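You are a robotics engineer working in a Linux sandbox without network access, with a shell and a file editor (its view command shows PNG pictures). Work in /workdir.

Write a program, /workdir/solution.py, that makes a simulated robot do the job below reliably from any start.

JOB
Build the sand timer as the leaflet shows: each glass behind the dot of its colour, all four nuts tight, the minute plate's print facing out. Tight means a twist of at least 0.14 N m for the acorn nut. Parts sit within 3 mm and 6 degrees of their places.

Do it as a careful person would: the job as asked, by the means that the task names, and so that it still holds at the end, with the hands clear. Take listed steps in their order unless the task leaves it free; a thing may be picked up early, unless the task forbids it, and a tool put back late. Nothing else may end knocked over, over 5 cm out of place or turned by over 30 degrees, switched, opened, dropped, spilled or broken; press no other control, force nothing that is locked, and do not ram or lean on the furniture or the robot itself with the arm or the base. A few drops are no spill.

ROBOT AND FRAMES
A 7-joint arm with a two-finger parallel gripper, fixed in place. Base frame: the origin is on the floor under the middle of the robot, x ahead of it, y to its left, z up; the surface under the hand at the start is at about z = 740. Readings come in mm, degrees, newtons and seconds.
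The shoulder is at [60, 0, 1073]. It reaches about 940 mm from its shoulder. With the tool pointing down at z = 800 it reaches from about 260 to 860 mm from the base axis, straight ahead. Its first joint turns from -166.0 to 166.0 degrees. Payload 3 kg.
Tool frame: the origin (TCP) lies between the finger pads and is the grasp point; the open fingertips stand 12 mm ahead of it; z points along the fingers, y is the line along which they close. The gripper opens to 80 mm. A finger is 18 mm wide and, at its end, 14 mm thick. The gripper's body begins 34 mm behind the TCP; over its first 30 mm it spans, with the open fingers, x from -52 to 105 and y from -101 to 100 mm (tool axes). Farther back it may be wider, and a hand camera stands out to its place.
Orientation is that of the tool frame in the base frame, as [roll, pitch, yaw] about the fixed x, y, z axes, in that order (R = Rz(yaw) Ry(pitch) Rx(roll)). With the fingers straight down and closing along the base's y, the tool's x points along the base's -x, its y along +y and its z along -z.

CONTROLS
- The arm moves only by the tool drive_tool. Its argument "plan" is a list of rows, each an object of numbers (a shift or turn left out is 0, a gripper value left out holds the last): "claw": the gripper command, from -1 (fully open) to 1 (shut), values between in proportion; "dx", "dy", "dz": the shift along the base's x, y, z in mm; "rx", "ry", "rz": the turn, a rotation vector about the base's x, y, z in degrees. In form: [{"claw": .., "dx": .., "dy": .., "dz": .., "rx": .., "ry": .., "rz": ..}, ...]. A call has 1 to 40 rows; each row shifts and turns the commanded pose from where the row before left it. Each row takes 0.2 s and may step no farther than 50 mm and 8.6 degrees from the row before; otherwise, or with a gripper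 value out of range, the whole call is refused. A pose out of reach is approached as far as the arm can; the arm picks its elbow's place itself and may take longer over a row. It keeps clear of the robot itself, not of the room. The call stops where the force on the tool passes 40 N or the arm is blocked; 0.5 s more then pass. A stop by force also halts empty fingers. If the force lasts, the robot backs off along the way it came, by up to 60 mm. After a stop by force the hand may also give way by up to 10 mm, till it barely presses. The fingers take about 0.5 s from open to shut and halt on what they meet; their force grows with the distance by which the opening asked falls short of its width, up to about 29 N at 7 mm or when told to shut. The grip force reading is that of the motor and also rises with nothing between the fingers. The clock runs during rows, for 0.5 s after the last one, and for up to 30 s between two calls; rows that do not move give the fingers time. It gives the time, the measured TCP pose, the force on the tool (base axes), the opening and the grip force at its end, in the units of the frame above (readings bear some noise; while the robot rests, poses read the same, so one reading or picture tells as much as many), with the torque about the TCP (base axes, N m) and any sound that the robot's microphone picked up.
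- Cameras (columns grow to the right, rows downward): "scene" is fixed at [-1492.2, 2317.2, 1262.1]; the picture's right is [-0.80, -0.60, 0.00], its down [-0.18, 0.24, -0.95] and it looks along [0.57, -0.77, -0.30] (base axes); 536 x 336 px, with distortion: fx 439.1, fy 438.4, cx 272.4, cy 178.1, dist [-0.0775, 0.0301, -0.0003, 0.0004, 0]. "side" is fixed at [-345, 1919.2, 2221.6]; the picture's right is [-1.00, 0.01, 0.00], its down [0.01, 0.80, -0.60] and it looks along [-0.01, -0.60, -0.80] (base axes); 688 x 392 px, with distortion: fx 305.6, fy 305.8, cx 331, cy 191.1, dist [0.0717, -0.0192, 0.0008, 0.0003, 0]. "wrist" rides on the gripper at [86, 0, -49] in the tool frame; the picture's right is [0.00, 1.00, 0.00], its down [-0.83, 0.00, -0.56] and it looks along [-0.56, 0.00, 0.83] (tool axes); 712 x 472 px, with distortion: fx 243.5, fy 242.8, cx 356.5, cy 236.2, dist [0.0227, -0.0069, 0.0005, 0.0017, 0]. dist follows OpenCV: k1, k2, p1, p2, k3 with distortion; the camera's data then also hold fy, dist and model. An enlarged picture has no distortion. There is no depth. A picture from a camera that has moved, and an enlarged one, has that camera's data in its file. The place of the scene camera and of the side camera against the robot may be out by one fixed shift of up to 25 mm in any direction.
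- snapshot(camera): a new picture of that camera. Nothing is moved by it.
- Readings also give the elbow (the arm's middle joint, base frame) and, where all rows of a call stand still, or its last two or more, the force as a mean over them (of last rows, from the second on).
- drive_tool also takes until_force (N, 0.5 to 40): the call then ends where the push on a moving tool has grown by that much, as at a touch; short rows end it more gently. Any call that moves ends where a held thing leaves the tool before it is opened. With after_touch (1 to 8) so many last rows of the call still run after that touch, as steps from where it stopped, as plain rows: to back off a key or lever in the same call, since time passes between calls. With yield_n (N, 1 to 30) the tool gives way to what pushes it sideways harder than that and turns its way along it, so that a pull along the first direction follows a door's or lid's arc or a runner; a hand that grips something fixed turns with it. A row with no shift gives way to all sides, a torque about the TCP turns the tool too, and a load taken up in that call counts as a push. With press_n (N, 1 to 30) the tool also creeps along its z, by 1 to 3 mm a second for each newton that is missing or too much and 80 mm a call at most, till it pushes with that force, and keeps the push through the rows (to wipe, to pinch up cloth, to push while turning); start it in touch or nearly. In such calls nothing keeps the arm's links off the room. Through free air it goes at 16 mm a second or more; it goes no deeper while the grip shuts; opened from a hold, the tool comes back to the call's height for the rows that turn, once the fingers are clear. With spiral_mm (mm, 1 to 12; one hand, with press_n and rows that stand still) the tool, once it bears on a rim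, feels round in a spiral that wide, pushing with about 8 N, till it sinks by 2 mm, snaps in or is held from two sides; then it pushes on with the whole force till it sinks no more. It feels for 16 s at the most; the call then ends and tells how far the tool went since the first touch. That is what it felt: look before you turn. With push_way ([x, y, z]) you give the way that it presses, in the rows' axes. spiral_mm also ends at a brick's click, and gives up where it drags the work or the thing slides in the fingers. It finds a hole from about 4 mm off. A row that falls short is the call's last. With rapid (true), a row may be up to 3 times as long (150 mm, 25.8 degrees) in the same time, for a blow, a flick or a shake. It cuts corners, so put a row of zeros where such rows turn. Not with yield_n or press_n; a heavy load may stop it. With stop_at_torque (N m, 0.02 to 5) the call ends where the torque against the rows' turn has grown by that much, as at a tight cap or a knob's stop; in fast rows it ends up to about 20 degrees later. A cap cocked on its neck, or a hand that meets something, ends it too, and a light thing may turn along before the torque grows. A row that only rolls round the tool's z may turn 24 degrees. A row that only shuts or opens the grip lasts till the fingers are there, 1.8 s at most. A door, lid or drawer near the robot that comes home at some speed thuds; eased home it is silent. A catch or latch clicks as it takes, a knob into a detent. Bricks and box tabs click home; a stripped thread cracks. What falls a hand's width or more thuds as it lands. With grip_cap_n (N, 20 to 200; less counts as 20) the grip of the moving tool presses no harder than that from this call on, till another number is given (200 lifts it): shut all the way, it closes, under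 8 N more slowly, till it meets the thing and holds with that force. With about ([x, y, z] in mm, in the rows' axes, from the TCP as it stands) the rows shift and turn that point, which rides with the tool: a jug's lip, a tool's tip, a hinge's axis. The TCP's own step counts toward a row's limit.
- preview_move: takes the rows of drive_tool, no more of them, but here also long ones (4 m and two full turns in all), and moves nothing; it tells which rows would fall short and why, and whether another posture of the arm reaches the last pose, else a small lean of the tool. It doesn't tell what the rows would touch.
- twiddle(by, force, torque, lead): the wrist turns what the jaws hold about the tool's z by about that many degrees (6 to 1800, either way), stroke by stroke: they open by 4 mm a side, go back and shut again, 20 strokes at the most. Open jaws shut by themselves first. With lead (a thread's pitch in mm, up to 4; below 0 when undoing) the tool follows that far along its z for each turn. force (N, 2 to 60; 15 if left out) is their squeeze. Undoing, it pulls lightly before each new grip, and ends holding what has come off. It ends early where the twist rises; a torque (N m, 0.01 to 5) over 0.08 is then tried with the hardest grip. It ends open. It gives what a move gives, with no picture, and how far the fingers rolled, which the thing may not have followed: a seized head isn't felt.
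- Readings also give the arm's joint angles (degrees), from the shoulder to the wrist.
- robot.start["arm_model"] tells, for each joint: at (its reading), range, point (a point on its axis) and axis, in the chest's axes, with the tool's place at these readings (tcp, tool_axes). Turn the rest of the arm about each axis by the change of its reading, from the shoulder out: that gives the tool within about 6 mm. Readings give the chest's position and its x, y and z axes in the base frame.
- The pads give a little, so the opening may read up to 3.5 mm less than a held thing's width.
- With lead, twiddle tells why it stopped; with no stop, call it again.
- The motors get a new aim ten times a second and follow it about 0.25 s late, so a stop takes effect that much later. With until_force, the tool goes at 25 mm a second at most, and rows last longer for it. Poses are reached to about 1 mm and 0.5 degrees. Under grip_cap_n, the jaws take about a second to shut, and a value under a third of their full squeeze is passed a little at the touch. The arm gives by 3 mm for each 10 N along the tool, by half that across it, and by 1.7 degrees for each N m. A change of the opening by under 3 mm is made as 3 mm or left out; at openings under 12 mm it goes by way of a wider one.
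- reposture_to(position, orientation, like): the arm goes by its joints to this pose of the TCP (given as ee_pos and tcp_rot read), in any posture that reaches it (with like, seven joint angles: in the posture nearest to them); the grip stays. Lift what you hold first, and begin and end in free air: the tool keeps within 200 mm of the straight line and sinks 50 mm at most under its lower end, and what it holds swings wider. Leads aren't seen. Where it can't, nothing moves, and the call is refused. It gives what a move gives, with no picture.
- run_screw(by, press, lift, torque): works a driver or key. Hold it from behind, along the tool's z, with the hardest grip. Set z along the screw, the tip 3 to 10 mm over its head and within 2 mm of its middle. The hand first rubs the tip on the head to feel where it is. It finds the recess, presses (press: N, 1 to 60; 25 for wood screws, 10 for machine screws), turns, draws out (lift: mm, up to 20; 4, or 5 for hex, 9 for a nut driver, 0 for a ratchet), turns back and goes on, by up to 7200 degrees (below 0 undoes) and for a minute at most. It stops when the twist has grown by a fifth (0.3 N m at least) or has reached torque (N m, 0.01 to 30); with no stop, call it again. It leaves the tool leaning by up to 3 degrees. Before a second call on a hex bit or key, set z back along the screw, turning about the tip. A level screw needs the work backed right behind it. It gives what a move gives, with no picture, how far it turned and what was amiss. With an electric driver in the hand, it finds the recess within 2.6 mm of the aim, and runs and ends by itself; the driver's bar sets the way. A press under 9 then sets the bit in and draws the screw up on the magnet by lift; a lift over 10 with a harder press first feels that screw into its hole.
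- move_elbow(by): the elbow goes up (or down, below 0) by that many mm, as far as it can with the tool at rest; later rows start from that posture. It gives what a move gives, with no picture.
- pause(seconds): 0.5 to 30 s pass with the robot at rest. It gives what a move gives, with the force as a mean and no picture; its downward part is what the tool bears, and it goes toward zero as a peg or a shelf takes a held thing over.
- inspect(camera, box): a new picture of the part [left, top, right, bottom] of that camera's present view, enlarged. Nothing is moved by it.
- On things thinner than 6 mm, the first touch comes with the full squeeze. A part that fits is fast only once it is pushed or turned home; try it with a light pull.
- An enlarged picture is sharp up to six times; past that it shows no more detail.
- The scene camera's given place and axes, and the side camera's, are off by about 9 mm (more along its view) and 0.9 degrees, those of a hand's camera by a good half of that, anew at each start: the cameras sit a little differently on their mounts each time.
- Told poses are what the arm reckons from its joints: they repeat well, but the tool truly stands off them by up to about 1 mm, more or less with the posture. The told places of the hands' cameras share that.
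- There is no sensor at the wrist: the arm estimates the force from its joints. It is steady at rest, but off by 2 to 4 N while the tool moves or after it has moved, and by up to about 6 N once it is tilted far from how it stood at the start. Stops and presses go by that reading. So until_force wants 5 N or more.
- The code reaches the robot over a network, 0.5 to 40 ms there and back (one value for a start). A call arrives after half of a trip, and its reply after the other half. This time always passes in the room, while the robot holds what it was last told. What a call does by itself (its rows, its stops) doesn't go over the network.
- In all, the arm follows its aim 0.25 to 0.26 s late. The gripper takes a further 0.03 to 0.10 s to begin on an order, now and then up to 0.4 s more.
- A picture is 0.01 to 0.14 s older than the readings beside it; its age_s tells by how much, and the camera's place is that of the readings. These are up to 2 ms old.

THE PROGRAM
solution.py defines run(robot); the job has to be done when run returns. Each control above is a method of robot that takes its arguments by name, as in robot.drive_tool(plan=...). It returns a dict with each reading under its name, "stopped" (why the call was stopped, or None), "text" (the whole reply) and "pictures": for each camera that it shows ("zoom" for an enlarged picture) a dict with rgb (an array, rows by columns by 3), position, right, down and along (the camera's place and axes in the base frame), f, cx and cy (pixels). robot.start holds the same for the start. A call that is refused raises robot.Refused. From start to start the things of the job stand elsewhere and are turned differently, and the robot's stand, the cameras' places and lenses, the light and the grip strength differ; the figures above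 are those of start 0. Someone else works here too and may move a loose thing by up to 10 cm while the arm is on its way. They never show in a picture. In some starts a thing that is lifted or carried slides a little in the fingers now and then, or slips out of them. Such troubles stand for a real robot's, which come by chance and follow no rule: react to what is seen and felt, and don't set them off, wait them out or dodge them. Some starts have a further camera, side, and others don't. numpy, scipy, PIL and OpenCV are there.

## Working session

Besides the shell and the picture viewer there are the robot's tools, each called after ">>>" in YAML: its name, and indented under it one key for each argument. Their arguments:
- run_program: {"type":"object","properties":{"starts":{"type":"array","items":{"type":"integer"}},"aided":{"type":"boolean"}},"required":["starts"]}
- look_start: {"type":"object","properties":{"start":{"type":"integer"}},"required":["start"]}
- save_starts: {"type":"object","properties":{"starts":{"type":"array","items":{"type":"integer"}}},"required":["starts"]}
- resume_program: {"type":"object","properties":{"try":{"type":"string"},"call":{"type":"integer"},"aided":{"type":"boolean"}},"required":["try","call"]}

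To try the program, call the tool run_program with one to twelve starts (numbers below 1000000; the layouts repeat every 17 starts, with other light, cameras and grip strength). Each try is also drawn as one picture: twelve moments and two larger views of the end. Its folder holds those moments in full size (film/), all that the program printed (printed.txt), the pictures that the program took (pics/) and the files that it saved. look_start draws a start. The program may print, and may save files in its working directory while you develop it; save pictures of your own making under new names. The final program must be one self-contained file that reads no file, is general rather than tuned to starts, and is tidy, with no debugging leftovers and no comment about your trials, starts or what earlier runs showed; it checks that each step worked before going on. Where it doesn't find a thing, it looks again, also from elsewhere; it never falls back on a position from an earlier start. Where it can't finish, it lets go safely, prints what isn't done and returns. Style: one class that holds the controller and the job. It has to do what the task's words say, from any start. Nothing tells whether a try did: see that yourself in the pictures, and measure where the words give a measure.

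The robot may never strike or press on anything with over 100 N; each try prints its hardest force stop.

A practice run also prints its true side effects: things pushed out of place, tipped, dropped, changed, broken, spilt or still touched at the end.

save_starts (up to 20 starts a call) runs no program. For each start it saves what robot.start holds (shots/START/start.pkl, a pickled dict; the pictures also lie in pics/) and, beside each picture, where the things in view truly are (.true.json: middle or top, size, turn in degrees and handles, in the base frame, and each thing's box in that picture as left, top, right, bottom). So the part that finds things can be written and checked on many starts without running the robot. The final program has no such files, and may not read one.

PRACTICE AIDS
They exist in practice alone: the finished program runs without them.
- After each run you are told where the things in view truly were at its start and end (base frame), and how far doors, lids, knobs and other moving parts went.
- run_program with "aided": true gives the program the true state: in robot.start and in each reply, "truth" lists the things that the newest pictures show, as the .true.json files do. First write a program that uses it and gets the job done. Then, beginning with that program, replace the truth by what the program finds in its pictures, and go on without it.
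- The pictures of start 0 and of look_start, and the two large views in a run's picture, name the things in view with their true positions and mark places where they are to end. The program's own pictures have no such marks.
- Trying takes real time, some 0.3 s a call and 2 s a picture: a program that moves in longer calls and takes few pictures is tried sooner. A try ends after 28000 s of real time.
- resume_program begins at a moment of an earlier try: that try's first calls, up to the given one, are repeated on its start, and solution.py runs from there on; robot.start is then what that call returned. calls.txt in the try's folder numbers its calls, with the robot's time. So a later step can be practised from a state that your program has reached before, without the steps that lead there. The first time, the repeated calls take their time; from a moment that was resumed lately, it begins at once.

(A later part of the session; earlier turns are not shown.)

```bash
cd /workdir; cat src/g_arm.py src/h_plan.py src/e_hand.py
```

```text
# ---------------------------------------------------------------- the arm

DOWN = np.diag([-1.0, 1.0, -1.0, 1.0])


def read_arm(start):
    """The arm's kinematic model, moved into the base frame."""
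    model = start["arm_model"]
    chest = shift(*start["chest position"])
    chest[:3, :3] = np.transpose(start["chest axes"])
    axes = unit(np.array(model["axis"]) @ chest[:3, :3].T)
    tool = shift(*model["tcp"])
    tool[:3, :3] = Rotation.from_matrix(np.transpose(model["tool_axes"])).as_matrix()
    return SimpleNamespace(at=np.array(model["at"]), limits=np.array(model["range"]).T, axes=axes,
                           crosses=np.array([np.cross(np.eye(3), axis) for axis in axes]),
                           points=apply(chest, model["point"]), tool=chest @ tool)


def forward(arm, joints):
    """For rows of joint angles: the tool's poses, and each joint's axis and a point on it."""
    angles = np.radians(joints - arm.at)[..., None, None]
    turns = np.eye(3) + np.sin(angles) * arm.crosses + (1 - np.cos(angles)) * (arm.crosses @ arm.crosses)
    links = np.tile(np.eye(4), joints.shape + (1, 1))
    links[..., :3, :3] = turns
    links[..., :3, 3] = arm.points - (turns @ arm.points[..., None])[..., 0]
    for i in range(1, 7):
        links[:, i] = links[:, i - 1] @ links[:, i]
    axes = (links[..., :3, :3] @ arm.axes[..., None])[..., 0]
    points = (links[..., :3, :3] @ arm.points[..., None])[..., 0] + links[..., :3, 3]
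    return links[:, 6] @ arm.tool, axes, points


def solve_arm(arm, poses, joints, rounds, upright=0.0):
    """Joint angles that reach the poses, found from a guess, and whether each does so within the joints' ranges.

    With upright above zero the elbow is drawn to stand over the line from the shoulder to the wrist.
    """
    joints = np.array(joints, float)
    for _ in range(rounds):
        tool, axes, points = forward(arm, joints)
        rotation = Rotation.from_matrix(poses[:, :3, :3] @ tool[:, :3, :3].transpose(0, 2, 1)).as_rotvec()
        error = np.c_[(poses[:, :3, 3] - tool[:, :3, 3]) / 400, rotation]
        slopes = np.concatenate([np.cross(axes, tool[:, None, :3, 3] - points) / 400, axes], 2)
        damping = (1e-4 + 0.05 * (error ** 2).sum(1))[:, None, None] * np.eye(6)
        solver = slopes @ np.linalg.inv(slopes.transpose(0, 2, 1) @ slopes + damping)
        pull = -upright * np.radians(joints) * [0, 0, 1, 0, 0.1, 0, 0]
        error -= (pull[:, None] @ slopes)[:, 0]
        joints += np.clip(np.degrees(pull + (solver @ error[..., None])[..., 0]), -25, 25)
        joints[:, 3] = np.maximum(joints[:, 3], 31)
    tool = forward(arm, joints)[0]
    reached = (np.abs(tool - poses)[:, :3].reshape(-1, 12) < np.tile([0.01, 0.01, 0.01, 1.0], 3)).all(1)
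    return joints, reached & ((joints > arm.limits[0] + 2) & (joints < arm.limits[1] - 2)).all(1)


def postures(arm, poses):
    """The usual posture, elbow up, for each of some tool poses, and whether it is in reach."""
    poses = np.asarray(poses)
    joints = np.tile([0.0, 25, 0, 105, 0, 50, 0], (len(poses), 1))
    joints[:, 0] = heading((poses[:, :3, 3] - 200 * poses[:, :3, 2] - arm.points[0]).T)
    tool = forward(arm, joints)[0]
    relative = tool[:, :3, :3].transpose(0, 2, 1) @ poses[:, :3, :3]
    joints[:, 6] = np.degrees(np.arctan2(relative[:, 1, 0] - relative[:, 0, 1], relative[:, 0, 0] + relative[:, 1, 1]))
    joints = solve_arm(arm, poses, joints, 16, upright=0.5)[0]
    middle = arm.limits[:, 6].mean()
    joints[:, 6] = (joints[:, 6] - middle + 180) % 360 - 180 + middle
    return solve_arm(arm, poses, joints, 6)



# ---------------------------------------------------------------- planning

WIDTHS = {"seat": 30, "glass": 20, "cap": 27, "spindle": 18, "top": 50, "nut": 22, "plate": 3}
# How high over its foot the fingertips take a standing part, and how far from its foot they take a lying one.
TIPS = {"seat": 11, "glass": 82, "cap": 7, "spindle": 82, "top": 1.5, "nut": 2, "plate": 20}
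GRIP_POINTS = {"seat": 12, "glass": 88, "cap": 9, "spindle": 89, "nut": 9.5}
PAD = 3.3
CARRY_HEIGHT, GATE_HEIGHT, GATE_RADII = 50, 300.0, (400.0, 560.0)
YAWS = range(0, 360, 10)


def grid(xs, ys, z, spacing=6):
    return corners(*(np.linspace(*ends, 2 + int(np.ptp(ends) / spacing)) for ends in (xs, ys)), (z,))


def cloud(kind):
    """Points that cover a part's surface."""
    if kind == "plate":
        return np.vstack([grid((-65, 65), (-1.5, 1.5), z) for z in (16, 32)])
    if kind == "top":
        return np.vstack([grid(*np.c_[solid.min(0), solid.max(0)][:2], 12) for solid in SOLIDS[kind]])
    levels = np.linspace(HEIGHTS[kind], 0, 2 + int(HEIGHTS[kind] / 8))
    return np.vstack([circle_edge(0, 0, level, max(2, *(r for r, z in PROFILES[kind] if z >= level - 2)), 6)[:, :3]
                      for level in levels])


CLOUDS = {kind: cloud(kind) for kind in WIDTHS}
BASE_CLOUD = np.vstack([grid((-105, 105), (-70, 46), DECK, 8)]
                       + [circle_edge(x, y, z, 2.9)[::2, :3] for x, y in RODS for z in np.arange(ROD_TIP, DECK, -10)])
LEAFLET_CLOUD = apply(turn(x=90 - LEAFLET_LEAN), grid((-LEAFLET_WIDTH / 2, LEAFLET_WIDTH / 2), (0, LEAFLET_LENGTH + 6), 2, 12))
PEG_CLOUD = corners((-3, 3), (-3, 3), (12, 22, 32, 42))


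def pointing(yaw, tilt=0.0):
    """The tool's turn with the camera's side toward a heading; a tilt above zero leans the hand away from that side."""
    return turn(z=yaw + 180) @ DOWN @ turn(y=tilt)


def pinch(tips, yaw, tilt):
    """The tool's pose with the pads' middle over the origin and the fingertips at a height."""
    reach = 8.9 * np.cos(np.radians(tilt)) + 9.2 * abs(np.sin(np.radians(tilt)))
    return shift(z=tips + reach) @ pointing(yaw, tilt) @ shift(z=-PAD)


def opening(kind):
    return WIDTHS[kind] + (20 if kind in ("top", "plate") else 14)


def grasps(part):
    """Groups of tool poses that take a part, the plainest first; within a group it sits alike in the fingers."""
    kind, pose, tips = part.kind, part.pose, TIPS[part.kind]
    if kind == "plate":
        return [[pose @ turn(z=end) @ shift(z=5) @ turn(x=side * roll) @ shift(x=-59) @ pinch(tips - 5, 0, tilt)]
                for roll in (0, 5, 9, 13) for tilt in (25, 15, 35) for end in (0, 180) for side in (-1, 1)[:2 if roll else 1]]
    if kind == "top":
        return [[pose @ turn(z=end) @ shift(x=x) @ pinch(tips, 0, tilt) for end in (0, 180)]
                for x in (0, -15, 15, -28, 28) for tilt in (0, 15, -15, 30)]
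    if is_upright(part):
        high = 16 if kind == "cap" else max(tips, 8)
        stances = [(tips, tilt) for tilt in (0, -10, 10, 20, -20, 30, 40, 50)] + [(high, 55)]
        return [[pose @ pinch(tips, yaw, tilt) for yaw in range(0, 360, 10 if tilt < 30 else 5)] for tips, tilt in stances]
    if pose[2, 2] < -0.9:
        head = pose @ shift(z=HEIGHTS[kind]) @ turn(x=180)
        return [[head @ pinch(max(1.5, HEIGHTS[kind] - 19), yaw, tilt) for yaw in YAWS] for tilt in (50, 0, 25)]
    point, floor = apply(pose, [0, 0, GRIP_POINTS[kind]]), foot_of(kind, pose)
    below, tips = shift(*point[:2], floor) @ turn(z=heading(pose[:3, 2])), max(1.3, point[2] - floor - 11)
    return [[below @ pinch(tips, yaw, tilt)] for yaw, tilt in ((180, 50), (0, -25), (180, 0), (0, 0), (180, 25))]


def snatches(part):
    """Tool poses, each a group of its own, that take a fallen part by its middle at any angle, just to move it."""
    tall, middle, floor = HEIGHTS[part.kind] > 50, middle_of(part), foot_of(part.kind, part.pose)
    below, tips = shift(*middle[:2], floor) @ turn(z=heading(part.pose[:3, 2])), max(1.3, middle[2] - floor - 11)
    skews = (0, 22, -22, 45, -45) if tall else (90, -90, 68, -68, 45, -45, 22, -22)
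    return [[below @ pinch(tips, side + skew, tilt)] for skew in skews for side in (0, 180)
            for tilt in ((0, 25, -25) if tall else (0, 25, -25, 50))]


def hold_of(part, tool):
    """A part's pose in the tool's frame once the pads have centred it and, as far as they can, squared it."""
    local = inverse(tool) @ part.pose
    if HEIGHTS[part.kind] < 50 and abs(local[1, 2]) > 0.3:
        return shift(y=-apply(local, [0, 0, HEIGHTS[part.kind] / 2])[1]) @ local
    along = ([0, 0, PAD] - local[:3, 3]) @ local[:3, 2]
    x, _, z = apply(local, [0, 0, along])
    reverse = part.kind == "plate" and local[1, 1] < 0
    return shift(x, 0, z) @ turn(y=heading(local[[2, 0], 2])) @ turn(z=180 * reverse) @ shift(z=-along)


def held_end(hold):
    """The end by which the plate is held: 1 or -1 along its x."""
    return np.sign(inverse(hold)[0, 3])


def wall_room(scene, points):
    """How far points lie inside the walls."""
    return np.min([points[..., :2] @ normal - offset for normal, offset in scene.walls], axis=0)


def room(scene, poses, solids):
    """For each tool pose, how far some convex solids that ride with the tool keep from the scene's points and walls."""
    vertices = np.vstack(solids)
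    span = np.linalg.norm(vertices, axis=1).max() + 30
    near = scene.points[((scene.points > poses[:, :3, 3].min(0) - span) & (scene.points < poses[:, :3, 3].max(0) + span)).all(1)]
    planes = [np.unique(ConvexHull(solid).equations.round(3), axis=0) for solid in solids]
    result = []
    for pose in poses:
        local = (near - pose[:3, 3]) @ pose[:3, :3]
        local = local[((local > vertices.min(0) - 30) & (local < vertices.max(0) + 30)).all(1)]
        gaps = [(local @ faces[:, :3].T + faces[:, 3]).max(1).min(initial=30) for faces in planes]
        result.append(min(*gaps, wall_room(scene, apply(pose, vertices)).min()))
    return np.array(result)


def lowest(scene, poses, solids):
    """For each tool pose, how far some solids that ride with the tool keep above the table."""
    return (poses[:, 2, :3] @ np.vstack(solids).T).min(1) + poses[:, 2, 3] - scene.table


def comfort(arm, scene, poses, gap):
    """How roomy and easy each tool pose is; minus infinity where it is blocked or out of reach."""
    poses = np.asarray(poses)
    joints, reached = postures(arm, poses)
    reached &= (np.abs(joints - arm.limits[:, None]) > 3.5 + scene.spare).all((0, 2)) & (lowest(scene, poses, fingers(gap)) > 0)
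    merits = np.full(len(poses), -np.inf)
    if reached.any():
        poses, joints = poses[reached], joints[reached]
        elbow, wrist = forward(arm, joints)[2][:, [3, 5]].transpose(1, 0, 2)
        links = [np.minimum(np.minimum(wall_room(scene, middle), middle[:, 2] - scene.table), scene.tree.query(middle)[0]) - 65
                 for middle in (wrist, wrist + 100 * unit(elbow - wrist))]
        body = np.min([room(scene, poses, BODY), lowest(scene, poses, BODY), *links], axis=0)
        tips = room(scene, poses, fingers(gap))
        strain = 0.3 * np.maximum(0, 55 - joints[:, 3]) + 0.01 * np.abs(joints[:, 6] - arm.limits[:, 6].mean())
        merit = 5 * np.log(np.clip(body, 1, 20) * np.clip(tips, 1, 10) / 200) - strain
        merits[reached] = np.where((body > 1 + scene.spare) & (tips > scene.spare), merit, -np.inf)
    return merits


def between(start, goal, spacing):
    step = difference(start, goal)
    return [nudge(start, step * share) for share in np.linspace(0, 1, 2 + int(np.linalg.norm(step[:3]) / spacing))]


def gate_of(arm, table, pose):
    """The pose, high up and near the robot, from which the arm may swing freely."""
    outward = pose[:2, 3] - arm.points[0, :2]
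    place = arm.points[0, :2] + unit(outward) * np.clip(np.linalg.norm(outward), *GATE_RADII)
    return shift(*place - pose[:2, 3], table + GATE_HEIGHT - pose[2, 3]) @ pose


def route(arm, scene, poses, gap, load):
    """The best way from a gate to one of some tool poses, straight down at the end, with a load as solids."""
    poses = np.reshape(poses, (-1, 4, 4))
    merits = comfort(arm, scene, poses, gap) if len(poses) else np.zeros(0)
    for index in np.argsort(-merits)[:min(8, np.isfinite(merits).sum())]:
        pose, gate = poses[index], gate_of(arm, scene.table, poses[index])
        foot = lowest(scene, pose[None], fingers(gap) + [load])[0]
        for lift in dict.fromkeys(max(45, height - foot) for height in (175, 140, 105, 70)):
            lifted = shift(z=lift) @ pose
            across = between(lifted, gate, 30)
            merit = comfort(arm, scene, between(pose, lifted, 20) + across, gap).min()
            if np.isfinite(merit) and room(scene, np.array(across), [load]).min() > 4.5 + scene.spare:
                return SimpleNamespace(pose=pose, lifted=lifted, gate=gate, merit=merit)
    return None


def low_path(arm, scene, joints, start, goal, gap, load):
    """Tool poses that bring a load straight from one pose to another, as low as it safely can go; None if that is blocked."""
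    change = postures(arm, [goal])[0][0] - joints
    shares = np.linspace(0, 1, 2 + int(max(np.linalg.norm((goal - start)[:2, 3]) / 25, np.abs(change).max() / 7)))[:, None]
    poses = forward(arm, joints + shares * change)[0]
    poses[:, :3, 3] = start[:3, 3] + shares * (goal - start)[:3, 3]
    poses[0], poses[-1] = start, goal
    feet, needs = lowest(scene, poses, fingers(gap) + [load]), np.full(len(poses), np.inf)
    unwalled = SimpleNamespace(points=scene.points, walls=[(np.zeros(2), -np.inf)])
    for height in range(CARRY_HEIGHT, 240, 15):
        rest = np.flatnonzero(np.isinf(needs))
        if len(rest):
            raised = np.array([shift(z=height - feet[i]) @ poses[i] for i in rest])
            clear = (room(unwalled, raised, BODY + fingers(gap) + [load]) > 12) & np.isfinite(comfort(arm, scene, raised, gap))
            needs[rest[clear]] = height
    if np.isinf(needs).any():
        return None
    needs = np.maximum(needs, np.maximum(np.r_[feet[0], needs[:-1]], np.r_[needs[1:], feet[-1]]))
    heights = np.minimum(np.maximum.accumulate(needs), np.maximum.accumulate(needs[::-1])[::-1])
    path = [shift(z=rise) @ pose for rise, pose in zip(heights - feet, poses)]
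    passed = np.array([pose for pair in zip(path, path[1:]) for pose in between(*pair, 12)])
    return path + [goal] if np.isfinite(comfort(arm, scene, passed, gap)).all() and room(scene, passed, [load]).min() > 4.5 else None


def load_of(kind, hold):
    """The corners of the box round a held part, in the tool's frame."""
    vertices = np.vstack(SOLIDS[kind])
    return apply(hold, corners(*np.c_[vertices.min(0), vertices.max(0)]))


def route_to(arm, scene, kind, hold, goals):
    """The best way to bring a held part to one of some poses."""
    return route(arm, scene, [goal @ inverse(hold) for goal in goals], WIDTHS[kind] + 10, load_of(kind, hold))


def transfer(arm, scene, part, groups, gap, goals):
    """The best way to one of some grasps of a part from which it can be brought to a pose that goals gives for its hold."""
    best = None
    for rank, group in enumerate(groups):
        cost, hold = 6 * rank / len(groups), hold_of(part, group[0])
        if best and best.merit > -4 - cost:
            break
        taking = route(arm, scene, group, gap, load_of(part.kind, hold))
        putting = taking and route_to(arm, scene, part.kind, hold, goals(hold))
        if putting:
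            taking.part, taking.gap, taking.merit = part, gap, taking.merit + putting.merit - cost
            best = taking if not best or taking.merit > best.merit else best
    return best


def free_spots(arm, scene, radius):
    """Places on the table, within easy reach and clear for some radius, that have the most room round them."""
    places = np.array([arm.points[0] * [1, 1, 0] + apply(turn(z=a), [r, 0, scene.table])
                       for r in range(380, 700, 30) for a in range(-120, 121, 4)])
    places = places[scene.area[tuple(np.round((places[:, :2] - MAP[:2, 2]) / CELL).astype(int).T[::-1])]]
    low, high = (KDTree(scene.points[scene.points[:, 2] > scene.table + z, :2]).query(places[:, :2])[0] for z in (0, 45))
    scores = np.minimum(low, radius + 50) + np.minimum(np.minimum(high, wall_room(scene, places)), 200) / 3
    found = []
    for index in np.argsort(-scores):
        if len(found) < 5 and low[index] > radius and all(np.linalg.norm(places[index] - other) > 90 for other in found):
            found.append(places[index])
    return found


def standing_rests(arm, scene, kind):
    """Lists of poses in which to leave a part on the table: upright, and then leaning so that it stands up."""
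    spots = [] if kind == "plate" else free_spots(arm, scene, 115 if kind == "top" else 45)
    return [[resting(kind, spot, yaw, side) for spot in spots for yaw in range(0, 360, 30) for side in {-lean, lean}]
            for lean in ((0, 15, 28, 39) if kind in ("seat", "cap", "nut") else (0,))]


def lying_rests(arm, scene, kind):
    """Lists of poses in which to leave a part lying on the table, first those in which it is easy to stand up."""
    spots = free_spots(arm, scene, 45 + HEIGHTS[kind] / 4) if kind in GRIP_POINTS else []
    if not spots:
        return []
    poses = [resting(kind, spot, yaw, lean) for spot in spots for yaw in range(0, 360, 20) for lean in (-90, 90)]
    merits = comfort(arm, scene, [grasps(SimpleNamespace(kind=kind, pose=pose))[0][0] for pose in poses], opening(kind))
    return [[pose for pose, merit in zip(poses, merits) if merit > merits.max() - 3],
            [resting(kind, spot, yaw, lean) for spot in spots for yaw in range(0, 360, 30) for lean in (-105, 105)]]


def push_poses(end, x):
    """Tool poses on the base with the outside of a wide open finger in the slot's line at x, facing the middle."""
    stances = (90, 20), (90, 30), (90, 14), (-90, -20), (-90, -14)
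    return np.array([shift(x + end * 54.2, SLOT_Y) @ pinch(37, yaw, tilt) for yaw, tilt in stances])


def come_to_rest(kind, pose):
    """The pose in which a part settles, upright or lying, from where it is let go."""
    spot = [*apply(pose, [0, 0, HEIGHTS[kind] / 2])[:2], foot_of(kind, pose)]
    if pose[2, 2] > 0.7:
        return resting(kind, spot, heading(pose[:3, 0]), 0)
    return resting(kind, spot, heading(pose[:3, 2]), 90)


# ---------------------------------------------------------------- the hand

BODY = [corners((-20, 20), (-103, 103), (-35, -85)),
        corners((-32, 32), (-103, 103), (-83, -115)),
        corners((-52, 0), (-18.5, 18.5), (-45, -115)),
        np.array([(x, y, z) for x, z in ((30, -86), (96, -46), (113, -68), (113, -115), (30, -115)) for y in (-13, 13)]),
        corners((-70, 110), (-45, 45), (-112, -215))]
FINGER = [corners((-9.2, 9.2), (0, 14.2), (12.2, -5.5)),
          np.r_[corners((-10, 10), (6, 16), (-5,)), corners((-11, 11), (6, 27), (-28, -40))],
          corners((-11, 11), (0, 27), (-28, -40))]


def fingers(gap):
    return [(solid + [0, gap / 2, 0]) * [1, side, 1] for solid in FINGER for side in (-1, 1)]


def hide(view, solids):
    """Marks as hidden what lies behind some convex solids."""
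    mask = view.hidden.astype(np.uint8)
    for solid in solids:
        pixels = np.clip(project(view, solid)[0], -9000, 9000)
        cv2.fillConvexPoly(mask, cv2.convexHull(pixels.astype(np.int32)), 1)
    view.hidden = mask > 0


def hide_hand(view, tool, gap, margin):
    solids = fingers(gap) + [corners((-21, 21), (-103, 103), (-36, -42))]
    hide(view, [apply(tool, solid + margin * np.sign(solid - solid.mean(0))) for solid in solids])
```

```bash
cd /workdir; cat src/f_scene.py
```

```text
# ---------------------------------------------------------------- finding things

# The kit's colours as polygons over log(red / green) and log(blue / green), each less that of the table.
TINTS = {
    "table": [(-0.15, -0.15), (0.06, -0.15), (0.06, 0.09), (-0.15, 0.09)],
    "steel": [(0.08, 0.03), (0.28, 0.03), (0.26, 0.3), (0, 0.3), (0, 0.12), (0.08, 0.1)],
    "ivory": [(0.1, -0.12), (0.29, -0.12), (0.29, 0.02), (0.1, 0.02)],
    "wood": [(0.3, -0.06), (0.4, -0.05), (0.56, -0.35), (0.62, -0.55), (0.47, -0.55), (0.3, -0.35)],
    "walnut": [(0.29, 0.2), (0.3, 0.05), (0.41, -0.05), (0.57, -0.35), (0.72, -0.4), (0.68, -0.1), (0.42, 0.2)],
    "yellow": [(0, -2), (0.8, -2), (0.62, -0.6), (0.46, -0.55), (0.29, -0.35), (0.15, -0.25), (0, -0.3)],
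    "red": [(0.72, -0.2), (2, -0.2), (2, 0.5), (0.55, 0.5), (0.6, 0.1)],
    "blue": [(-0.5, 0.36), (0.35, 0.36), (0.35, 2), (-0.5, 2)],
}
PALETTE = np.zeros((256, 256), np.uint8)
for number, polygon in enumerate(TINTS.values(), 1):
    cv2.fillPoly(PALETTE, [np.round(np.array(polygon) * 64 + 128).astype(np.int32)], number)
COLOURS = {"seat": ("wood",), "cap": ("steel",), "nut": ("yellow",), "spindle": ("wood",), "glass": ("blue", "yellow", "red")}
FLOORS = {"glass": (0, 6), "spindle": (0, 8)}
# The leans in which a part that is not upright may come to rest.
LEANS = {"seat": (90, 180), "glass": (90,), "cap": (90, 118, 180), "spindle": (90,), "nut": (90, 117)}
LEAST_SCORE = {"seat": 0.74, "glass": 0.55, "cap": 0.6, "spindle": 0.55, "top": 0.5, "nut": 0.65, "plate": 0.45}
SURE_SCORE = {"seat": 0.82, "glass": 0.55, "cap": 0.66, "spindle": 0.55, "nut": 0.88}
SANDS = ("blue", "yellow", "red")
CELL, CELLS = 3.0, (560, 760)
MAP = np.array([[CELL, 0, -500], [0, CELL, -1140], [0, 0, 1]])


def tint(rgb):
    level = np.log(cv2.GaussianBlur(rgb.astype(np.float32), (0, 0), 0.8) + 6)
    return level[..., ::2] - level[..., 1:2]


def table_tint(rgb):
    """The table's tint in a picture that shows mostly table."""
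    tints = tint(rgb).reshape(-1, 2)[::7]
    middle = np.median(tints[tints[:, 0] <= np.percentile(tints[:, 0], 40)], axis=0)
    return np.median(tints[(np.abs(tints - middle) < 0.08).all(1)], axis=0)


def coloured(view, *colours):
    """The mask of a view's pixels that have one of some colours."""
    if not hasattr(view, "colours"):
        index = np.clip((tint(view.rgb) - view.table) * 64 + 128.5, 0, 255).astype(np.uint8)
        view.colours = PALETTE[index[..., 1], index[..., 0]] * ~view.hidden
    return np.isin(np.arange(256), [1 + list(TINTS).index(colour) for colour in colours])[view.colours]


def flatten(view, mask, height):
    """A view's mask as it falls on the map of a level plane, from 0 to 1."""
    plane = (inverse(view.pose) @ shift(z=height))[:3, [0, 1, 3]] @ MAP
    lens = np.array([[view.focal, 0, view.centre[0]], [0, view.focal, view.centre[1]], [0, 0, 1]])
    return cv2.warpPerspective(mask.astype(np.float32), lens @ plane, CELLS, flags=cv2.INTER_LINEAR | cv2.WARP_INVERSE_MAP)


def votes(views, height, *colours):
    """For each cell of the map at a height, the share of the views of it that show one of some colours."""
    seen = sum(flatten(view, ~view.hidden, height) for view in views)
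    return sum(flatten(view, coloured(view, *colours), height) for view in views) / np.maximum(seen, 1.5)


def seen_through(views, height):
    """The cells of the map at a height through which some view shows the bare table."""
    masks = (morph(coloured(view, "table"), cv2.MORPH_ERODE, 3) for view in views)
    return sum(flatten(view, mask, height) for view, mask in zip(views, masks)) > 0.8


def cell_points(cells):
    return cells * CELL + MAP[:2, 2]


def cells_within(points):
    """The cells of the map inside the convex hull of some points."""
    hull = cv2.convexHull(np.round((points[:, :2] - MAP[:2, 2]) / CELL).astype(np.int32))
    return cv2.fillConvexPoly(np.zeros(CELLS[::-1], np.uint8), hull, 1) > 0


def morph(mask, operation, size):
    disc = np.hypot(*np.indices((size, size)) - size // 2) < size / 2
    return cv2.morphologyEx(mask.astype(np.uint8), operation, disc.astype(np.uint8)) > 0


def oblong(cells):
    """The smallest oblong round some cells: its pose, with x along it, its length and its width."""
    middle, (length, width), angle = cv2.minAreaRect(cell_points(cells).astype(np.float32))
    return shift(*middle) @ turn(z=angle + 90 * (width > length)), max(length, width) + CELL, min(length, width) + CELL


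def patches(mask):
    """For each patch of a mask: its pixels, as rows of column and row."""
    count, labels, boxes, _ = cv2.connectedComponentsWithStats(mask.astype(np.uint8))
    return [np.argwhere(labels[y:y + h, x:x + w] == label)[:, ::-1] + [x, y]
            for label, (x, y, w, h, area) in enumerate(boxes) if label and area > 3]


def find_base(views, table):
    """The base's pose, found by its row of three dots, and the dots' colours from -x to +x."""
    best = 0.3, None, None
    for view in views:
        dots = []
        for colour in SANDS:
            for patch in patches(coloured(view, colour)):
                points = cast(view, patch, table + DECK)
                if all(5 < side < 22 for side in cv2.minAreaRect(points[:, :2].astype(np.float32))[1]):
                    dots.append((colour, points.mean(0)))
        for row in permutations(dots, 3):
            colours, (first, middle, last) = zip(*row)
            if len(set(colours)) == 3 and abs(np.linalg.norm(last - first) - 92) < 7 \
                    and np.linalg.norm(first + last - 2 * middle) < 6:
                pose = shift(*middle) @ turn(z=heading(last - first)) @ shift(0, -DOT_Y, -DECK)
                near = crop([view], pose[:3, 3], 130)
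                pose = refine(near, base_edges, pose, 2 * np.eye(6), (4, 2, 1))
                score = match(near, base_edges, pose, 1.0) - match(near, base_edges, pose @ shift(0, 2 * DOT_Y) @ turn(z=180), 1.0) / 2
                if score > best[0]:
                    best = score, shift(*apply(pose, [0, 0, DECK])[:2], table) @ turn(z=heading(pose[:3, 0])), colours
    return best[1:]


def calibrate(views, base):
    """From views of the base: the correction to the camera's told pose, the base's pose and the misfit in mm."""
    pairs = []
    for view in views:
        guesses = search([view], bare_base_edges, base, grid_shifts(24, 2), 3)[0], find_base([view], base[2, 3])[0]
        poses = [refine([view], bare_base_edges, guess, 3 * np.eye(6), (4, 3, 2, 1, 0.6, 0.4))
                 for guess in guesses if guess is not None]
        pose = max(poses, key=lambda pose: match([view], bare_base_edges, pose))
        points, pixels, normals = snap(view, bare_base_edges, pose, 0.5)
        if match([view], bare_base_edges, pose) > 0.8 and len(points) > 250:
            pairs.append((view, apply(inverse(pose), points), pixels, normals))

    def unpack(x):
        return shift(*x[:3]) @ turn(*x[3:6]), nudge(base, np.r_[x[6:9], 0, 0, x[9]])

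    def errors(x):
        correction, pose = unpack(x)
        rows = [x[:10] / [20, 20, 20, 2, 2, 2, 50, 50, 0.25, 10], x[10:] / np.tile([0.2] * 3 + [0.04] * 3, len(pairs))]
        for (view, points, pixels, normals), play in zip(pairs, x[10:].reshape(-1, 6)):
            camera = SimpleNamespace(pose=nudge(view.pose @ correction, play), focal=view.focal, centre=view.centre)
            seen, depth = project(camera, apply(pose, points))
            rows.append(((seen - pixels) * normals).sum(1) * depth / view.focal * 3)
        return np.concatenate(rows)

    if len(pairs) < 3:
        return np.eye(4), base, np.inf
    rough = least_squares(errors, np.zeros(10 + 6 * len(pairs)), max_nfev=8)
    fit = least_squares(errors, rough.x, loss="soft_l1", max_nfev=12)
    return *unpack(fit.x), np.abs(fit.x[10:].reshape(-1, 6)[:, :3]).max()


def find_table(bare):
    """The corners of the table's top, counter-clockwise, from the cells seen bare."""
    pose, length, width = oblong(max(patches(morph(bare, cv2.MORPH_OPEN, 5)), key=len))
    return apply(pose, np.array([(1, 1, 0), (-1, 1, 0), (-1, -1, 0), (1, -1, 0)]) * [length / 2, width / 2, 0])


def find_leaflet(views, table, covered):
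    """The leaflet's pose, at the middle of its foot with y leading back, from the cells that it covers."""
    paper = covered & (votes(views, table, "steel", "ivory") > 0.5)
    sheets = patches(morph(paper, cv2.MORPH_OPEN, 5))
    if not sheets:
        return None
    hull = cv2.convexHull(cell_points(max(sheets, key=len)).astype(np.float32))
    hull = cv2.approxPolyDP(hull, 8, True)[:, 0]
    sides = [shift(*(a + b) / 2, table) @ turn(z=heading(b - a)) for a, b in zip(hull, np.roll(hull, -1, 0))]
    poses = []
    for side in sides:
        if side[:2, 1] @ unit(side[:2, 3]) > 0.7:
            near = crop(views, side[:3, 3] + [0, 0, 20], 260, 4)
            shifts = grid_shifts(1, 1 / 20, side[:3, :2].T * [[100], [20]])
            pose = shift(*shifts[match_shifts(near, leaflet_edges, side, shifts, 5).argmax()]) @ side
            pose = refine(near, leaflet_edges, pose, LEVEL * 5, (10, 6, 3, 2))
            poses.append((match(near, leaflet_edges, pose, 3), pose))
    score, pose = max(poses, key=lambda entry: entry[0], default=(0, None))
    return pose if score > 0.5 else None


def foot_of(kind, pose):
    """The height of a part's lowest point."""
    return apply(pose, np.vstack(SOLIDS[kind]))[:, 2].min()


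def resting(kind, spot, yaw, lean):
    """The pose of a part that leans by some angle and touches the level of a spot."""
    pose = turn(z=yaw) @ turn(y=lean) @ shift(z=-HEIGHTS[kind] / 2)
    return shift(*spot) @ shift(z=-foot_of(kind, pose)) @ pose


def middle_of(part):
    return apply(part.pose, [0, 0, HEIGHTS[part.kind] / 2])


def is_upright(part):
    return part.pose[2, 2] > 0.9


def search(views, edges, pose, shifts, slack):
    """The best of some shifts of a pose, and its match."""
    scores = match_shifts(views, edges, pose, shifts, slack)
    return shift(*shifts[scores.argmax()]) @ pose, scores.max()


def overlap(views, kind, pose):
    """How well a turned part's silhouette agrees with what is not bare table in the views, from 0 to 1."""
    both = either = 0
    for view in views:
        shape = SimpleNamespace(**{**vars(view), "hidden": np.zeros_like(view.hidden)})
        hide(shape, [apply(pose, solid) for solid in SOLIDS[kind]])
        scale = view.focal / project(view, pose[:3, 3])[1]
        around = cv2.distanceTransform((~shape.hidden).astype(np.uint8), cv2.DIST_L2, 3) < 7 * scale
        seen = np.where(shape.hidden, ~coloured(view, "table"), coloured(view, *COLOURS[kind])) & around & ~view.hidden
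        both += (seen & shape.hidden).sum() / scale
        either += ((seen | shape.hidden) & ~view.hidden).sum() / scale
    return both / max(either, 1)


def settle(views, kind, pose, freedom):
    """A part fitted to the views from a close guess, with its score."""
    pose = refine(views, EDGES[kind], pose, freedom)
    score = match(views, EDGES[kind], pose, 0.5)
    if kind in ("seat", "cap", "nut"):
        share = 0.25 if kind == "cap" else 0.5
        score += share * (overlap(views, kind, pose) - score)
    return SimpleNamespace(kind=kind, pose=pose, score=score, colour=None)


def best_of(parts):
    return max(parts, key=lambda part: part.score)


def locate_standing(views, kind, place, reach, table):
    """A turned part that stands within reach of a place, on the table or in its holder."""
    near = crop(views, np.r_[place[:2], table + HEIGHTS[kind] / 2], HEIGHTS[kind] / 2 + reach + 8)
    guesses = [search(near, EDGES[kind], shift(*place[:2], table + floor), grid_shifts(reach, 1.5), 1.5)[0]
               for floor in FLOORS.get(kind, (0,))]
    return best_of(settle(near, kind, guess, LEVEL[:2]) for guess in guesses)


def locate_fallen(views, kind, place, reach, floor):
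    """A turned part that lies or stands on its head within reach of a place; for a glass that is the sand's place."""
    height = HEIGHTS[kind]
    near = crop(views, np.r_[place[:2], floor + RADII[kind]], height * (0.8 if kind == "glass" else 0.5) + reach + 8)
    yaws = {"glass": range(0, 360, 6), "spindle": range(0, 180, 6)}.get(kind, range(0, 360, 20))
    rests = [resting(kind, [*place[:2], floor], yaw, lean) @ shift(z=24 * (kind == "glass"))
             for lean in LEANS[kind] for yaw in (yaws if lean < 180 else [0])]
    rests = [search(near, EDGES[kind], pose, grid_shifts(reach, 1.5), 1.5) for pose in rests]
    rests.sort(key=lambda entry: -entry[1] - overlap(near, kind, entry[0]))
    return best_of(settle(near, kind, pose, LEVEL * [[1], [1], [5]]) for pose, _ in rests[:4])


def locate_top(views, guess):
    """The top, level or propped on something, from a guess at its outline on the table."""
    near = crop(views, guess[:3, 3], 125)
    shifts = np.vstack([grid_shifts(12, 3) + [0, 0, z] for z in (0, 6, 12, 18)])
    leans = (0, 0), (-8, 0), (8, 0), (0, -7), (0, 7)
    guesses = [search(near, top_edges, guess @ turn(z=a) @ turn(*lean), shifts, 3) for a in (-4, 0, 4) for lean in leans]
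    guesses.sort(key=lambda entry: -entry[1])
    return best_of(settle(near, "top", refine(near, top_edges, pose, 3 * np.eye(6), (5, 3, 2)), np.eye(6))
                   for pose, _ in guesses[:3])


def print_seen(views, pose):
    """The share of the plate's -y face that the views show in the colours of its printed dots."""
    face = apply(pose, corners(np.arange(-63, 63.5, 0.5), (-1.5,), np.arange(13, 30)))
    shares = [0.0]
    for view in views:
        pixels = project(view, face)[0]
        if angle_between(view.pose[:3, 3] - pose[:3, 3], -pose[:3, 1]) < 72 and in_frame(view, pixels).all():
            shares.append(coloured(view, "red", "blue")[tuple(pixels.round().astype(int).T[::-1])].mean())
    return max(shares)


def locate_plate(views, guess):
    """The plate standing in its block, from a guess at the block's outline."""
    near = crop(views, guess[:3, 3], 90, 4)
    shifts = grid_shifts(1, 1 / 10, guess[:3, :2].T * [[14], [10]])
    pose = max((search(near, plate_edges, guess @ turn(z=a), shifts, 1.5) for a in range(-8, 9, 2)), key=lambda entry: entry[1])[0]
    plate = settle(near, "plate", pose, LEVEL)
    front, back = print_seen(views, plate.pose), print_seen(views, plate.pose @ turn(z=180))
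    plate.pose = plate.pose @ turn(z=180 * (back > front))
    plate.score *= max(front, back) > 0.004
    return plate


def peaks(scores, least, spacing, most):
    """The places of the highest cells of a map."""
    scores, found = scores.copy(), []
    while len(found) < most and scores.max() > least:
        cell = np.unravel_index(scores.argmax(), scores.shape)[::-1]
        found.append(cell_points(np.array(cell)))
        cv2.circle(scores, tuple(map(int, cell)), int(spacing / CELL), 0, -1)
    return found


def spots(scores, radius):
    """How much each cell of a map stands out as the middle of a round spot."""
    inner, outer = (int(2 * r / CELL) | 1 for r in (0.7 * radius, radius + 10))
    ring = cv2.circle(np.zeros((outer + 2, outer + 2), np.float32), (outer // 2 + 1,) * 2, outer // 2, 1)
    return cv2.blur(scores, (inner, inner)) - cv2.filter2D(scores, -1, ring / ring.sum())


def oblongs(mask, lengths, widths):
    """The poses of the patches of a map that have a given size."""
    shapes = [oblong(patch) for size in (5, 11) for patch in patches(morph(mask, cv2.MORPH_OPEN, size))]
    return [pose for pose, length, width in shapes if lengths[0] < length < lengths[1] and widths[0] < width < widths[1]]


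def distinct(parts):
    """The parts that pass for real, best first, and one for each place."""
    kept = []
    for part in sorted(parts, key=lambda part: -part.score):
        if part.score > LEAST_SCORE[part.kind] and all(np.linalg.norm(middle_of(part) - middle_of(other)) > 18 for other in kept):
            kept.append(part)
    return kept


def find_turned(views, table, area, kind, colour, count):
    """At most so many turned parts of one kind and colour within an area of the map."""
    height, radius = HEIGHTS[kind], RADII[kind]
    low = votes(views, table + 12, colour) * (area & ~seen_through(views, table + 12))
    if kind == "spindle":
        wood = np.minimum(votes(views, table + 60, colour), votes(views, table + 88, colour))
        seeds = peaks(cv2.blur(wood, (3, 3)) * (area & ~seen_through(views, table + 88)), 0.45, 20, 30)
    elif kind == "glass":
        seeds = peaks(spots(votes(views, table + 28, colour), 15) * (area & ~seen_through(views, table + 28)), 0.25, 20, 3)
    else:
        seeds = peaks(spots(low, radius) * area, 0.25, 20, 14)
    found = [locate_standing(views, kind, seed, 15 if height > 50 else 8, table) for seed in seeds]
    sure = [part for part in distinct(found) if part.score > SURE_SCORE[kind]]
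    if len(sure) < count:
        if height > 50:
            seeds = [cell_points(patch).mean(0) for patch in patches(low > 0.5) if 25 < len(patch) < 350]
        seeds = [seed for seed in seeds if all(np.linalg.norm(seed - part.pose[:2, 3]) > 25 for part in sure)]
        found += [locate_fallen(views, kind, seed, 24 if height > 50 else 8, table) for seed in seeds[:8]]
    return distinct(found)[:count]


def find_parts(views, table, area, wanted):
    """The loose parts within an area of the map, given a list of the kinds and colours wanted."""
    parts = []
    for kind, colour in dict.fromkeys(wanted):
        if kind == "top":
            outlines = oblongs(area & morph(votes(views, table + 20, colour) > 0.5, cv2.MORPH_CLOSE, 7), (150, 230), (50, 125))
            found = distinct(locate_top(views, shift(z=table) @ pose) for pose in outlines)[:1]
        elif kind == "plate":
            outlines = oblongs(area & ~seen_through(views, table + 8), (70, 145), (28, 64))
            found = distinct(locate_plate(views, shift(z=table + 5) @ pose) for pose in outlines)[:1]
        else:
            found = find_turned(views, table, area, kind, colour, wanted.count((kind, colour)))
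        for part in found:
            part.colour = colour
        parts += found
    return parts


def relocate(view, part, reach, table):
    """A loose part as a view shows it, within reach of where it was."""
    if part.kind in PROFILES and not is_upright(part) and HEIGHTS[part.kind] < 50:
        return locate_fallen([view], part.kind, middle_of(part), reach, foot_of(part.kind, part.pose))
    if part.kind in PROFILES and is_upright(part) and part.pose[2, 3] < table + 10:
        found = locate_standing([view], part.kind, part.pose[:3, 3], reach, table)
        found.pose[:3, :3] = part.pose[:3, :3]
        return found
    edges, turns = EDGES[part.kind], (-3, 0, 3) if part.kind in ("top", "plate") else (-8, -4, 0, 4, 8)
    guesses = [search([view], edges, nudge(part.pose, [0, 0, 0, 0, 0, a]), grid_shifts(reach, 1.5), 1.5) for a in turns]
    freedom = np.eye(6) if part.kind == "top" else LEVEL * [[1], [1], [3]]
    return settle([view], part.kind, max(guesses, key=lambda entry: entry[1])[0], freedom)


def locate_held(view, kind, tool, hold):
    """The pose of a held part as a view shows it, also where it has slid or swung in the fingers."""
    edges, (across, closing, along) = EDGES[kind], tool[:3, :3].T
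    freedom, rolls, trust = np.eye(6), (0, -5, 5), 0.05
    if kind == "plate":
        freedom, rolls, trust = LEVEL * [[1], [1], [0.3]], (0,), 0.15
    swings = [tool @ shift(z=PAD) @ turn(roll, a) @ shift(z=-PAD) @ hold for roll in rolls for a in range(-24, 25, 4)]
    guesses = [search([view], edges, pose, grid_shifts(9, 1.5, np.array([across, along])), 1.5) for pose in swings]
    guesses.sort(key=lambda entry: -entry[1])
    poses = [refine([view], edges, pose, freedom) for pose in [tool @ hold] + [pose for pose, _ in guesses[:4]]]
    scores = [match([view], edges, pose, 0.5) for pose in poses]
    scores[0] += trust
    pose = poses[np.argmax(scores)]
    if HEIGHTS[kind] > 50 and angle_between(pose[:3, 2], (tool @ hold)[:3, 2]) < 1.6:
        # The pads square a tall part more truly than a picture can show.
        pose = shift(*apply(pose, [0, 0, 60]) - apply(tool @ hold, [0, 0, 60])) @ tool @ hold
        pose = refine([view], edges, pose, np.eye(6)[:3], (0.6, 0.4, 0.4))
    return pose


def locate_fitted(view, kind, place, shifts):
    """How far a part sits from its place, searching over some shifts; None if the view doesn't show it there."""
    pose = refine([view], EDGES[kind], search([view], EDGES[kind], place, shifts, 0.7)[0], np.eye(6)[:3])
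    return pose[:3, 3] - place[:3, 3] if match([view], EDGES[kind], pose, 0.5) > (0.6 if kind == "nut" else 0.4) else None


def plate_in_slot(end, out):
    """The plate's pose on the base with one end so far out over the slot's rim and the other on the slot's floor."""
    pitch = np.degrees(np.arcsin(SLOT_DEPTH / (130 - out)))
    return shift(end * SLOT_END, SLOT_Y, DECK) @ turn(y=-end * pitch) @ shift(x=end * (out - 65))


def locate_in_slot(view, base):
    """The plate in the base's slot: its score, the end that stands out (0 for neither), how far, and its top's sway in y."""
    floor = shift(0, SLOT_Y, DECK - SLOT_DEPTH)
    cases = [(0, 0, floor)] + [(end, out, plate_in_slot(end, out)) for end in (-1, 1) for out in range(0, 60, 3)]
    along, across = base[:3, :2].T
    freedom = [[*along, 0, 0, 0], [*across / 3, 0, 0, 0], [0, 0, 0, *along], [0, 0, 0, 0, 0, 0.3]]
    fits = []
    for end, out, pose in cases:
        leaning = [base @ floor @ turn(x=lean) @ inverse(floor) @ pose for lean in range(-8, 9, 2)]
        pose = max(leaning, key=lambda pose: match([view], plate_edges, pose, 1.0))
        pose = refine([view], plate_edges, pose, freedom, (1.0, 0.6, 0.4))
        fits.append(SimpleNamespace(score=match([view], plate_edges, pose, 0.5), end=end, out=out,
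                                    sway=apply(inverse(base) @ pose, [0, 0, HEIGHTS["plate"]])[1] - SLOT_Y))
    return best_of(fits)


def find_fixtures(covered, parts, table):
    """Points over the low things that are no loose parts: the racks, the plate's block and whatever else is there."""
    for part in parts:
        if part.pose[2, 3] < table + {"top": 17, "plate": 0}.get(part.kind, 3) or not is_upright(part):
            covered = covered & ~morph(cells_within(apply(part.pose, np.vstack(SOLIDS[part.kind]))), cv2.MORPH_DILATE, 5)
    points = cell_points(2 * np.argwhere(morph(covered, cv2.MORPH_OPEN, 5)[::2, ::2])[:, ::-1])
    return np.c_[points, np.full(len(points), table + 16)]


def find_walls(outline):
    """The table's edges other than the one toward the robot, as inward normals and offsets: walls may stand there."""
    normals = unit(np.roll(outline, -1, 0) - outline)[:, 1::-1] * [-1, 1]
    return sorted(zip(normals, (normals * outline[:, :2]).sum(1)), key=lambda wall: wall[1])[:3]
```

```bash
cd /workdir; cat src/d_vision.py; cat brief.py; cat exp15.py; ls runs
```

```text
# ---------------------------------------------------------------- pictures

LEVEL = np.eye(6)[[0, 1, 5]]


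def stitch(pictures):
    """Joins enlarged pictures from one camera pose into one, of even exposure: its pixels, focal length and centre."""
    focal = max(picture["f"] for picture in pictures)
    spans = [(np.array([(0, 0), p["rgb"].shape[1::-1]]) - [p["cx"], p["cy"]]) * focal / p["f"] for p in pictures]
    low, high = np.min(spans, axis=(0, 1)), np.max(spans, axis=(0, 1))
    size = tuple(np.round(high - low).astype(int))
    whole = np.full(size[::-1] + (3,), np.nan, np.float32)
    for picture, span in zip(pictures, spans):
        warp = np.c_[np.eye(2) * focal / picture["f"], span[0] - low]
        piece = cv2.warpAffine(picture["rgb"].astype(np.float32), warp, size, borderValue=[np.nan] * 3)
        ratios = (whole / (piece + 0.01))[np.isfinite(whole + piece)]
        whole = np.where(np.isnan(whole), piece * (np.median(ratios) if len(ratios) else 1), whole)
    return whole * 255 / max(255, np.nanmax(whole)), focal, -low


def project(view, points):
    """Pixels and depths of points in a view."""
    local = (np.asarray(points, float) - view.pose[:3, 3]) @ view.pose[:3, :3]
    depth = local[..., 2]
    return local[..., :2] / np.maximum(depth, 1.0)[..., None] * view.focal + view.centre, depth


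def cast(view, pixels, height):
    """Where the rays through pixels meet the level plane at a height."""
    flat = (np.asarray(pixels, float) - view.centre) / view.focal
    rays = np.concatenate([flat, np.ones_like(flat[..., :1])], -1) @ view.pose[:3, :3].T
    return view.pose[:3, 3] + rays * ((height - view.pose[2, 3]) / np.minimum(rays[..., 2:], -1e-3))


def in_frame(view, pixels, border=3):
    rows, columns = view.rgb.shape[:2]
    return ((pixels > border) & (pixels < [columns - 1 - border, rows - 1 - border])).all(-1)


def crop(views, point, radius, most=3):
    """The parts of the views that show a place best, at most so many."""
    found = []
    for view in views:
        pixel, depth = project(view, point)
        if depth > 30 and in_frame(view, pixel) and not view.hidden[int(pixel[1]), int(pixel[0])]:
            box = project(view, point + corners(*[(-radius, radius)] * 3))[0]
            (left, top), (right, bottom) = np.maximum(box.min(0), 0).astype(int), box.max(0).astype(int)
            part = SimpleNamespace(rgb=view.rgb[top:bottom, left:right], hidden=view.hidden[top:bottom, left:right],
                                   centre=view.centre - [left, top], focal=view.focal, pose=view.pose, table=view.table)
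            shown = (~part.hidden).sum() / np.prod(np.ptp(box, axis=0))
            found.append((shown * view.focal / np.linalg.norm(point - view.pose[:3, 3]), part))
    return [part for _, part in sorted(found, key=lambda entry: -entry[0])[:most]]


def sample(image, pixels):
    pixels = pixels.astype(np.float32)
    return cv2.remap(image, pixels[..., 0], pixels[..., 1], cv2.INTER_LINEAR, borderMode=cv2.BORDER_REPLICATE)


def find_edges(view):
    """Adds to a view its colour gradients and, for eight directions, the distance to the nearest edge."""
    if hasattr(view, "tensor"):
        return
    smooth = cv2.GaussianBlur(view.rgb.astype(np.float32), (0, 0), 1.1)
    gx, gy = (cv2.Sobel(smooth, cv2.CV_32F, *order, scale=1 / 8) for order in ((1, 0), (0, 1)))
    view.tensor = np.dstack([(gx * gx).sum(2), (gx * gy).sum(2), (gy * gy).sum(2)])
    xx, xy, yy = view.tensor.transpose(2, 0, 1)
    strength = np.sqrt((xx + yy + np.hypot(xx - yy, 2 * xy)) / 2)
    direction = np.arctan2(2 * xy, xx - yy) / 2
    view.floor = max(1.6, 2.8 * float(np.percentile(strength, 35)))
    dx, dy = ((strength * 50 * f(direction)).astype(np.int16) for f in (np.cos, np.sin))
    edges = cv2.Canny(dx, dy, 50 * view.floor, 90 * view.floor, L2gradient=True) > 0
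    view.distance = []
    for index in range(8):
        along = np.abs((direction - index * np.pi / 8 + np.pi / 2) % np.pi - np.pi / 2) < 0.36
        view.distance.append(cv2.distanceTransform((~(edges & along)).astype(np.uint8), cv2.DIST_L2, 3))
    view.distance = np.minimum(view.distance, 255).astype(np.uint8)


def outline(view, edges, pose):
    """A model's edge points that a view can show: their places, pixels and normals in the picture."""
    rows = edges(apply(inverse(pose), view.pose[:3, 3]))
    points = apply(pose, rows[:, :3])
    pixels, depth = project(view, points)
    along = unit(project(view, points + 0.1 * rows[:, 3:] @ pose[:3, :3].T)[0] - pixels)
    keep = (depth > 20) & in_frame(view, pixels)
    keep[keep] = ~view.hidden[tuple(pixels[keep].astype(int).T[::-1])]
    return points[keep], pixels[keep], along[keep, ::-1] * [1, -1]


def edge_distance(view, pixels, normals):
    find_edges(view)
    index = np.round(np.arctan2(normals[..., 1], normals[..., 0]) / (np.pi / 8)).astype(int) % 8
    column = np.clip(np.round(pixels[..., 0]).astype(int), 0, view.rgb.shape[1] - 1)
    row = np.clip(np.round(pixels[..., 1]).astype(int), 0, view.rgb.shape[0] - 1)
    return view.distance[index, row, column].astype(np.float32)


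def match_shifts(views, edges, pose, shifts, slack):
    """For each shift of a pose, the share of the model's edges within slack mm of an edge in the pictures."""
    total, count = np.zeros(len(shifts)), 0
    for view in views:
        points, _, normals = outline(view, edges, pose)
        if len(points):
            every = 1 + len(points) // 250
            pixels, depth = project(view, points[::every] + shifts[:, None])
            allowed = np.maximum(1.5, slack * view.focal / np.median(depth))
            total += np.exp(-(edge_distance(view, pixels, normals[::every]) / allowed) ** 2).sum(1) * every
            count += pixels.shape[1] * every
    return total / max(count, 30)


def match(views, edges, pose, slack=0.35):
    return match_shifts(views, edges, pose, np.zeros((1, 3)), slack)[0]


def grid_shifts(reach, step, axes=np.eye(3)[:2]):
    ticks = np.arange(-round(reach / step), round(reach / step) + 1) * step
    return np.array(list(product(ticks, repeat=len(axes)))) @ axes


def snap(view, edges, pose, reach):
    """Pairs model edge points with the picture's edges up to reach mm away: points, pixels, normals."""
    find_edges(view)
    points, pixels, normals = outline(view, edges, pose)
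    if len(points) < 3:
        return points[:0], pixels[:0], normals[:0]
    span = max(2.0, reach * view.focal / np.median(project(view, points)[1]))
    offsets = np.arange(-np.ceil(span) - 1, np.ceil(span) + 1.5, 0.5)
    probes = pixels[:, None] + offsets[:, None] * normals[:, None]
    xx, xy, yy = sample(view.tensor, probes).transpose(2, 0, 1)
    nx, ny = normals[:, :1], normals[:, 1:]
    across = np.sqrt(np.maximum(nx * nx * xx + 2 * nx * ny * xy + ny * ny * yy, 0))
    before, here, after = across[:, :-4], across[:, 2:-2], across[:, 4:]
    peak = (here >= before) & (here > after) & (here > view.floor) & (here ** 2 > 0.75 * (xx + yy)[:, 2:-2])
    merit = peak * np.sqrt(here) * np.exp(-(offsets[2:-2] / span) ** 2)
    at = np.arange(len(points)), merit.argmax(1)
    bend = np.minimum(before[at] - 2 * here[at] + after[at], -1e-6)
    offset = offsets[2:-2][at[1]] + np.clip((before[at] - after[at]) / (2 * bend), -0.6, 0.6)
    found = merit[at] > 0
    return points[found], (pixels + offset[:, None] * normals)[found], normals[found]


def refine(views, edges, pose, freedom, reaches=(1.5, 1.0, 0.6, 0.4, 0.4)):
    """Fits a pose to the pictures' edges.

    The rows of freedom are the steps (as for nudge) that the pose may take, each as long as it is likely.
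    """
    freedom = np.asarray(freedom, float)
    total = np.zeros(len(freedom))
    for reach in reaches:
        slopes, errors = [np.zeros((0, len(freedom)))], [np.zeros(0)]
        for view in views:
            points, targets, normals = snap(view, edges, pose, reach)
            pixels, depth = project(view, points)
            moves = freedom[:, None, :3] + np.cross(np.radians(freedom[:, None, 3:]), points - pose[:3, 3])
            scale = depth / view.focal
            slopes.append((((project(view, points + 1e-3 * moves)[0] - pixels) * 1e3 * normals).sum(-1) * scale).T)
            errors.append(((targets - pixels) * normals).sum(-1) * scale)
        slopes, errors = np.concatenate(slopes), np.concatenate(errors)
        step = np.zeros(len(freedom))
        for width in (reach, reach / 2, reach / 3):
            weights = 4 / (1 + ((errors - slopes @ step) / width) ** 2) ** 2
            step = np.linalg.solve(slopes.T * weights @ slopes + np.eye(len(freedom)), slopes.T * weights @ errors - total)
        total += step
        pose = nudge(pose, step @ freedom)
    return pose

import sys,re,subprocess
for f in sys.argv[1:]:
    out=subprocess.run(['python','summ.py',f],capture_output=True,text=True).stdout.split('\n'); print(out[0]); cs=[]
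    for l in out[1:]:
        cs+=re.findall(r' c(\d+)/(\d+)',l)
        odd=any(k in l for k in ('TROUBLE','SLIP','NOPATH','STOP','REF','SHIFT','SOUND','#','None')) or len(re.findall(r' h\.',l))>3 or 'STOCK False' in l
        odd|=any(float(x)<.6 for x in re.findall(r' [sb](\.\d\d)',l) if x!='.00')
        odd|=any(max(abs(float(y)) for y in x.split(','))>3 for x in re.findall(r' h\.\d\d\((.*?)\)',l))
        if odd: print('  ',l[:300])
    print('   carries',len(cs),'time',sum(int(a) for a,_ in cs),'joint off',sorted(int(b) for _,b in cs)[-5:])
def experiment(b):
    for s in b.steps[:-1]: s.done = True
    real = b.scene
    def scene(without=(), timer=True):
        for s in b.steps[:-1]: s.placed = True
        try: return real(without, timer)
        finally:
            for s in b.steps[:-1]: s.placed = False
    b.scene = scene
    b.plan_shifting = lambda: None
    b.run()
    step = b.steps[-1]
    if not step.done: return
    for sway in (3.5, -3.5, 3.5):
        real_sight = b.sight_plate
        def fake():
            r = real_sight(); r.sway = sway; return r
        b.sight_plate = fake; log('deliberate lean', sway); b.push_plate(step); del b.sight_plate
        b.sight_plate(); b.robot.pause(seconds=10)
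        for _ in range(3):
            b.push_plate(step)
            if step.done: break
010_start0
011_start0
012_start0
013_start0
013_start1
013_start10
013_start11
013_start2
013_start3
013_start4
013_start5
013_start6
013_start7
013_start8
013_start9
014_start12
014_start13
014_start14
014_start15
014_start16
014_start19
014_start22
014_start26
015_start0
015_start17
015_start34
015_start51
016_start0
016_start1
016_start3
016_start8
017_start18
017_start20
017_start28
017_start85
018_start102
018_start103
018_start105
018_start110
019_start120
019_start122
019_start127
019_start128
020_start120
020_start122
020_start127
020_start128
021_start137
021_start139
021_start144
021_start145
022_start153
022_start155
022_start157
022_start158
023_start159
023_start160
023_start162
023_start163
023_start164
023_start165
023_start166
023_start167
```

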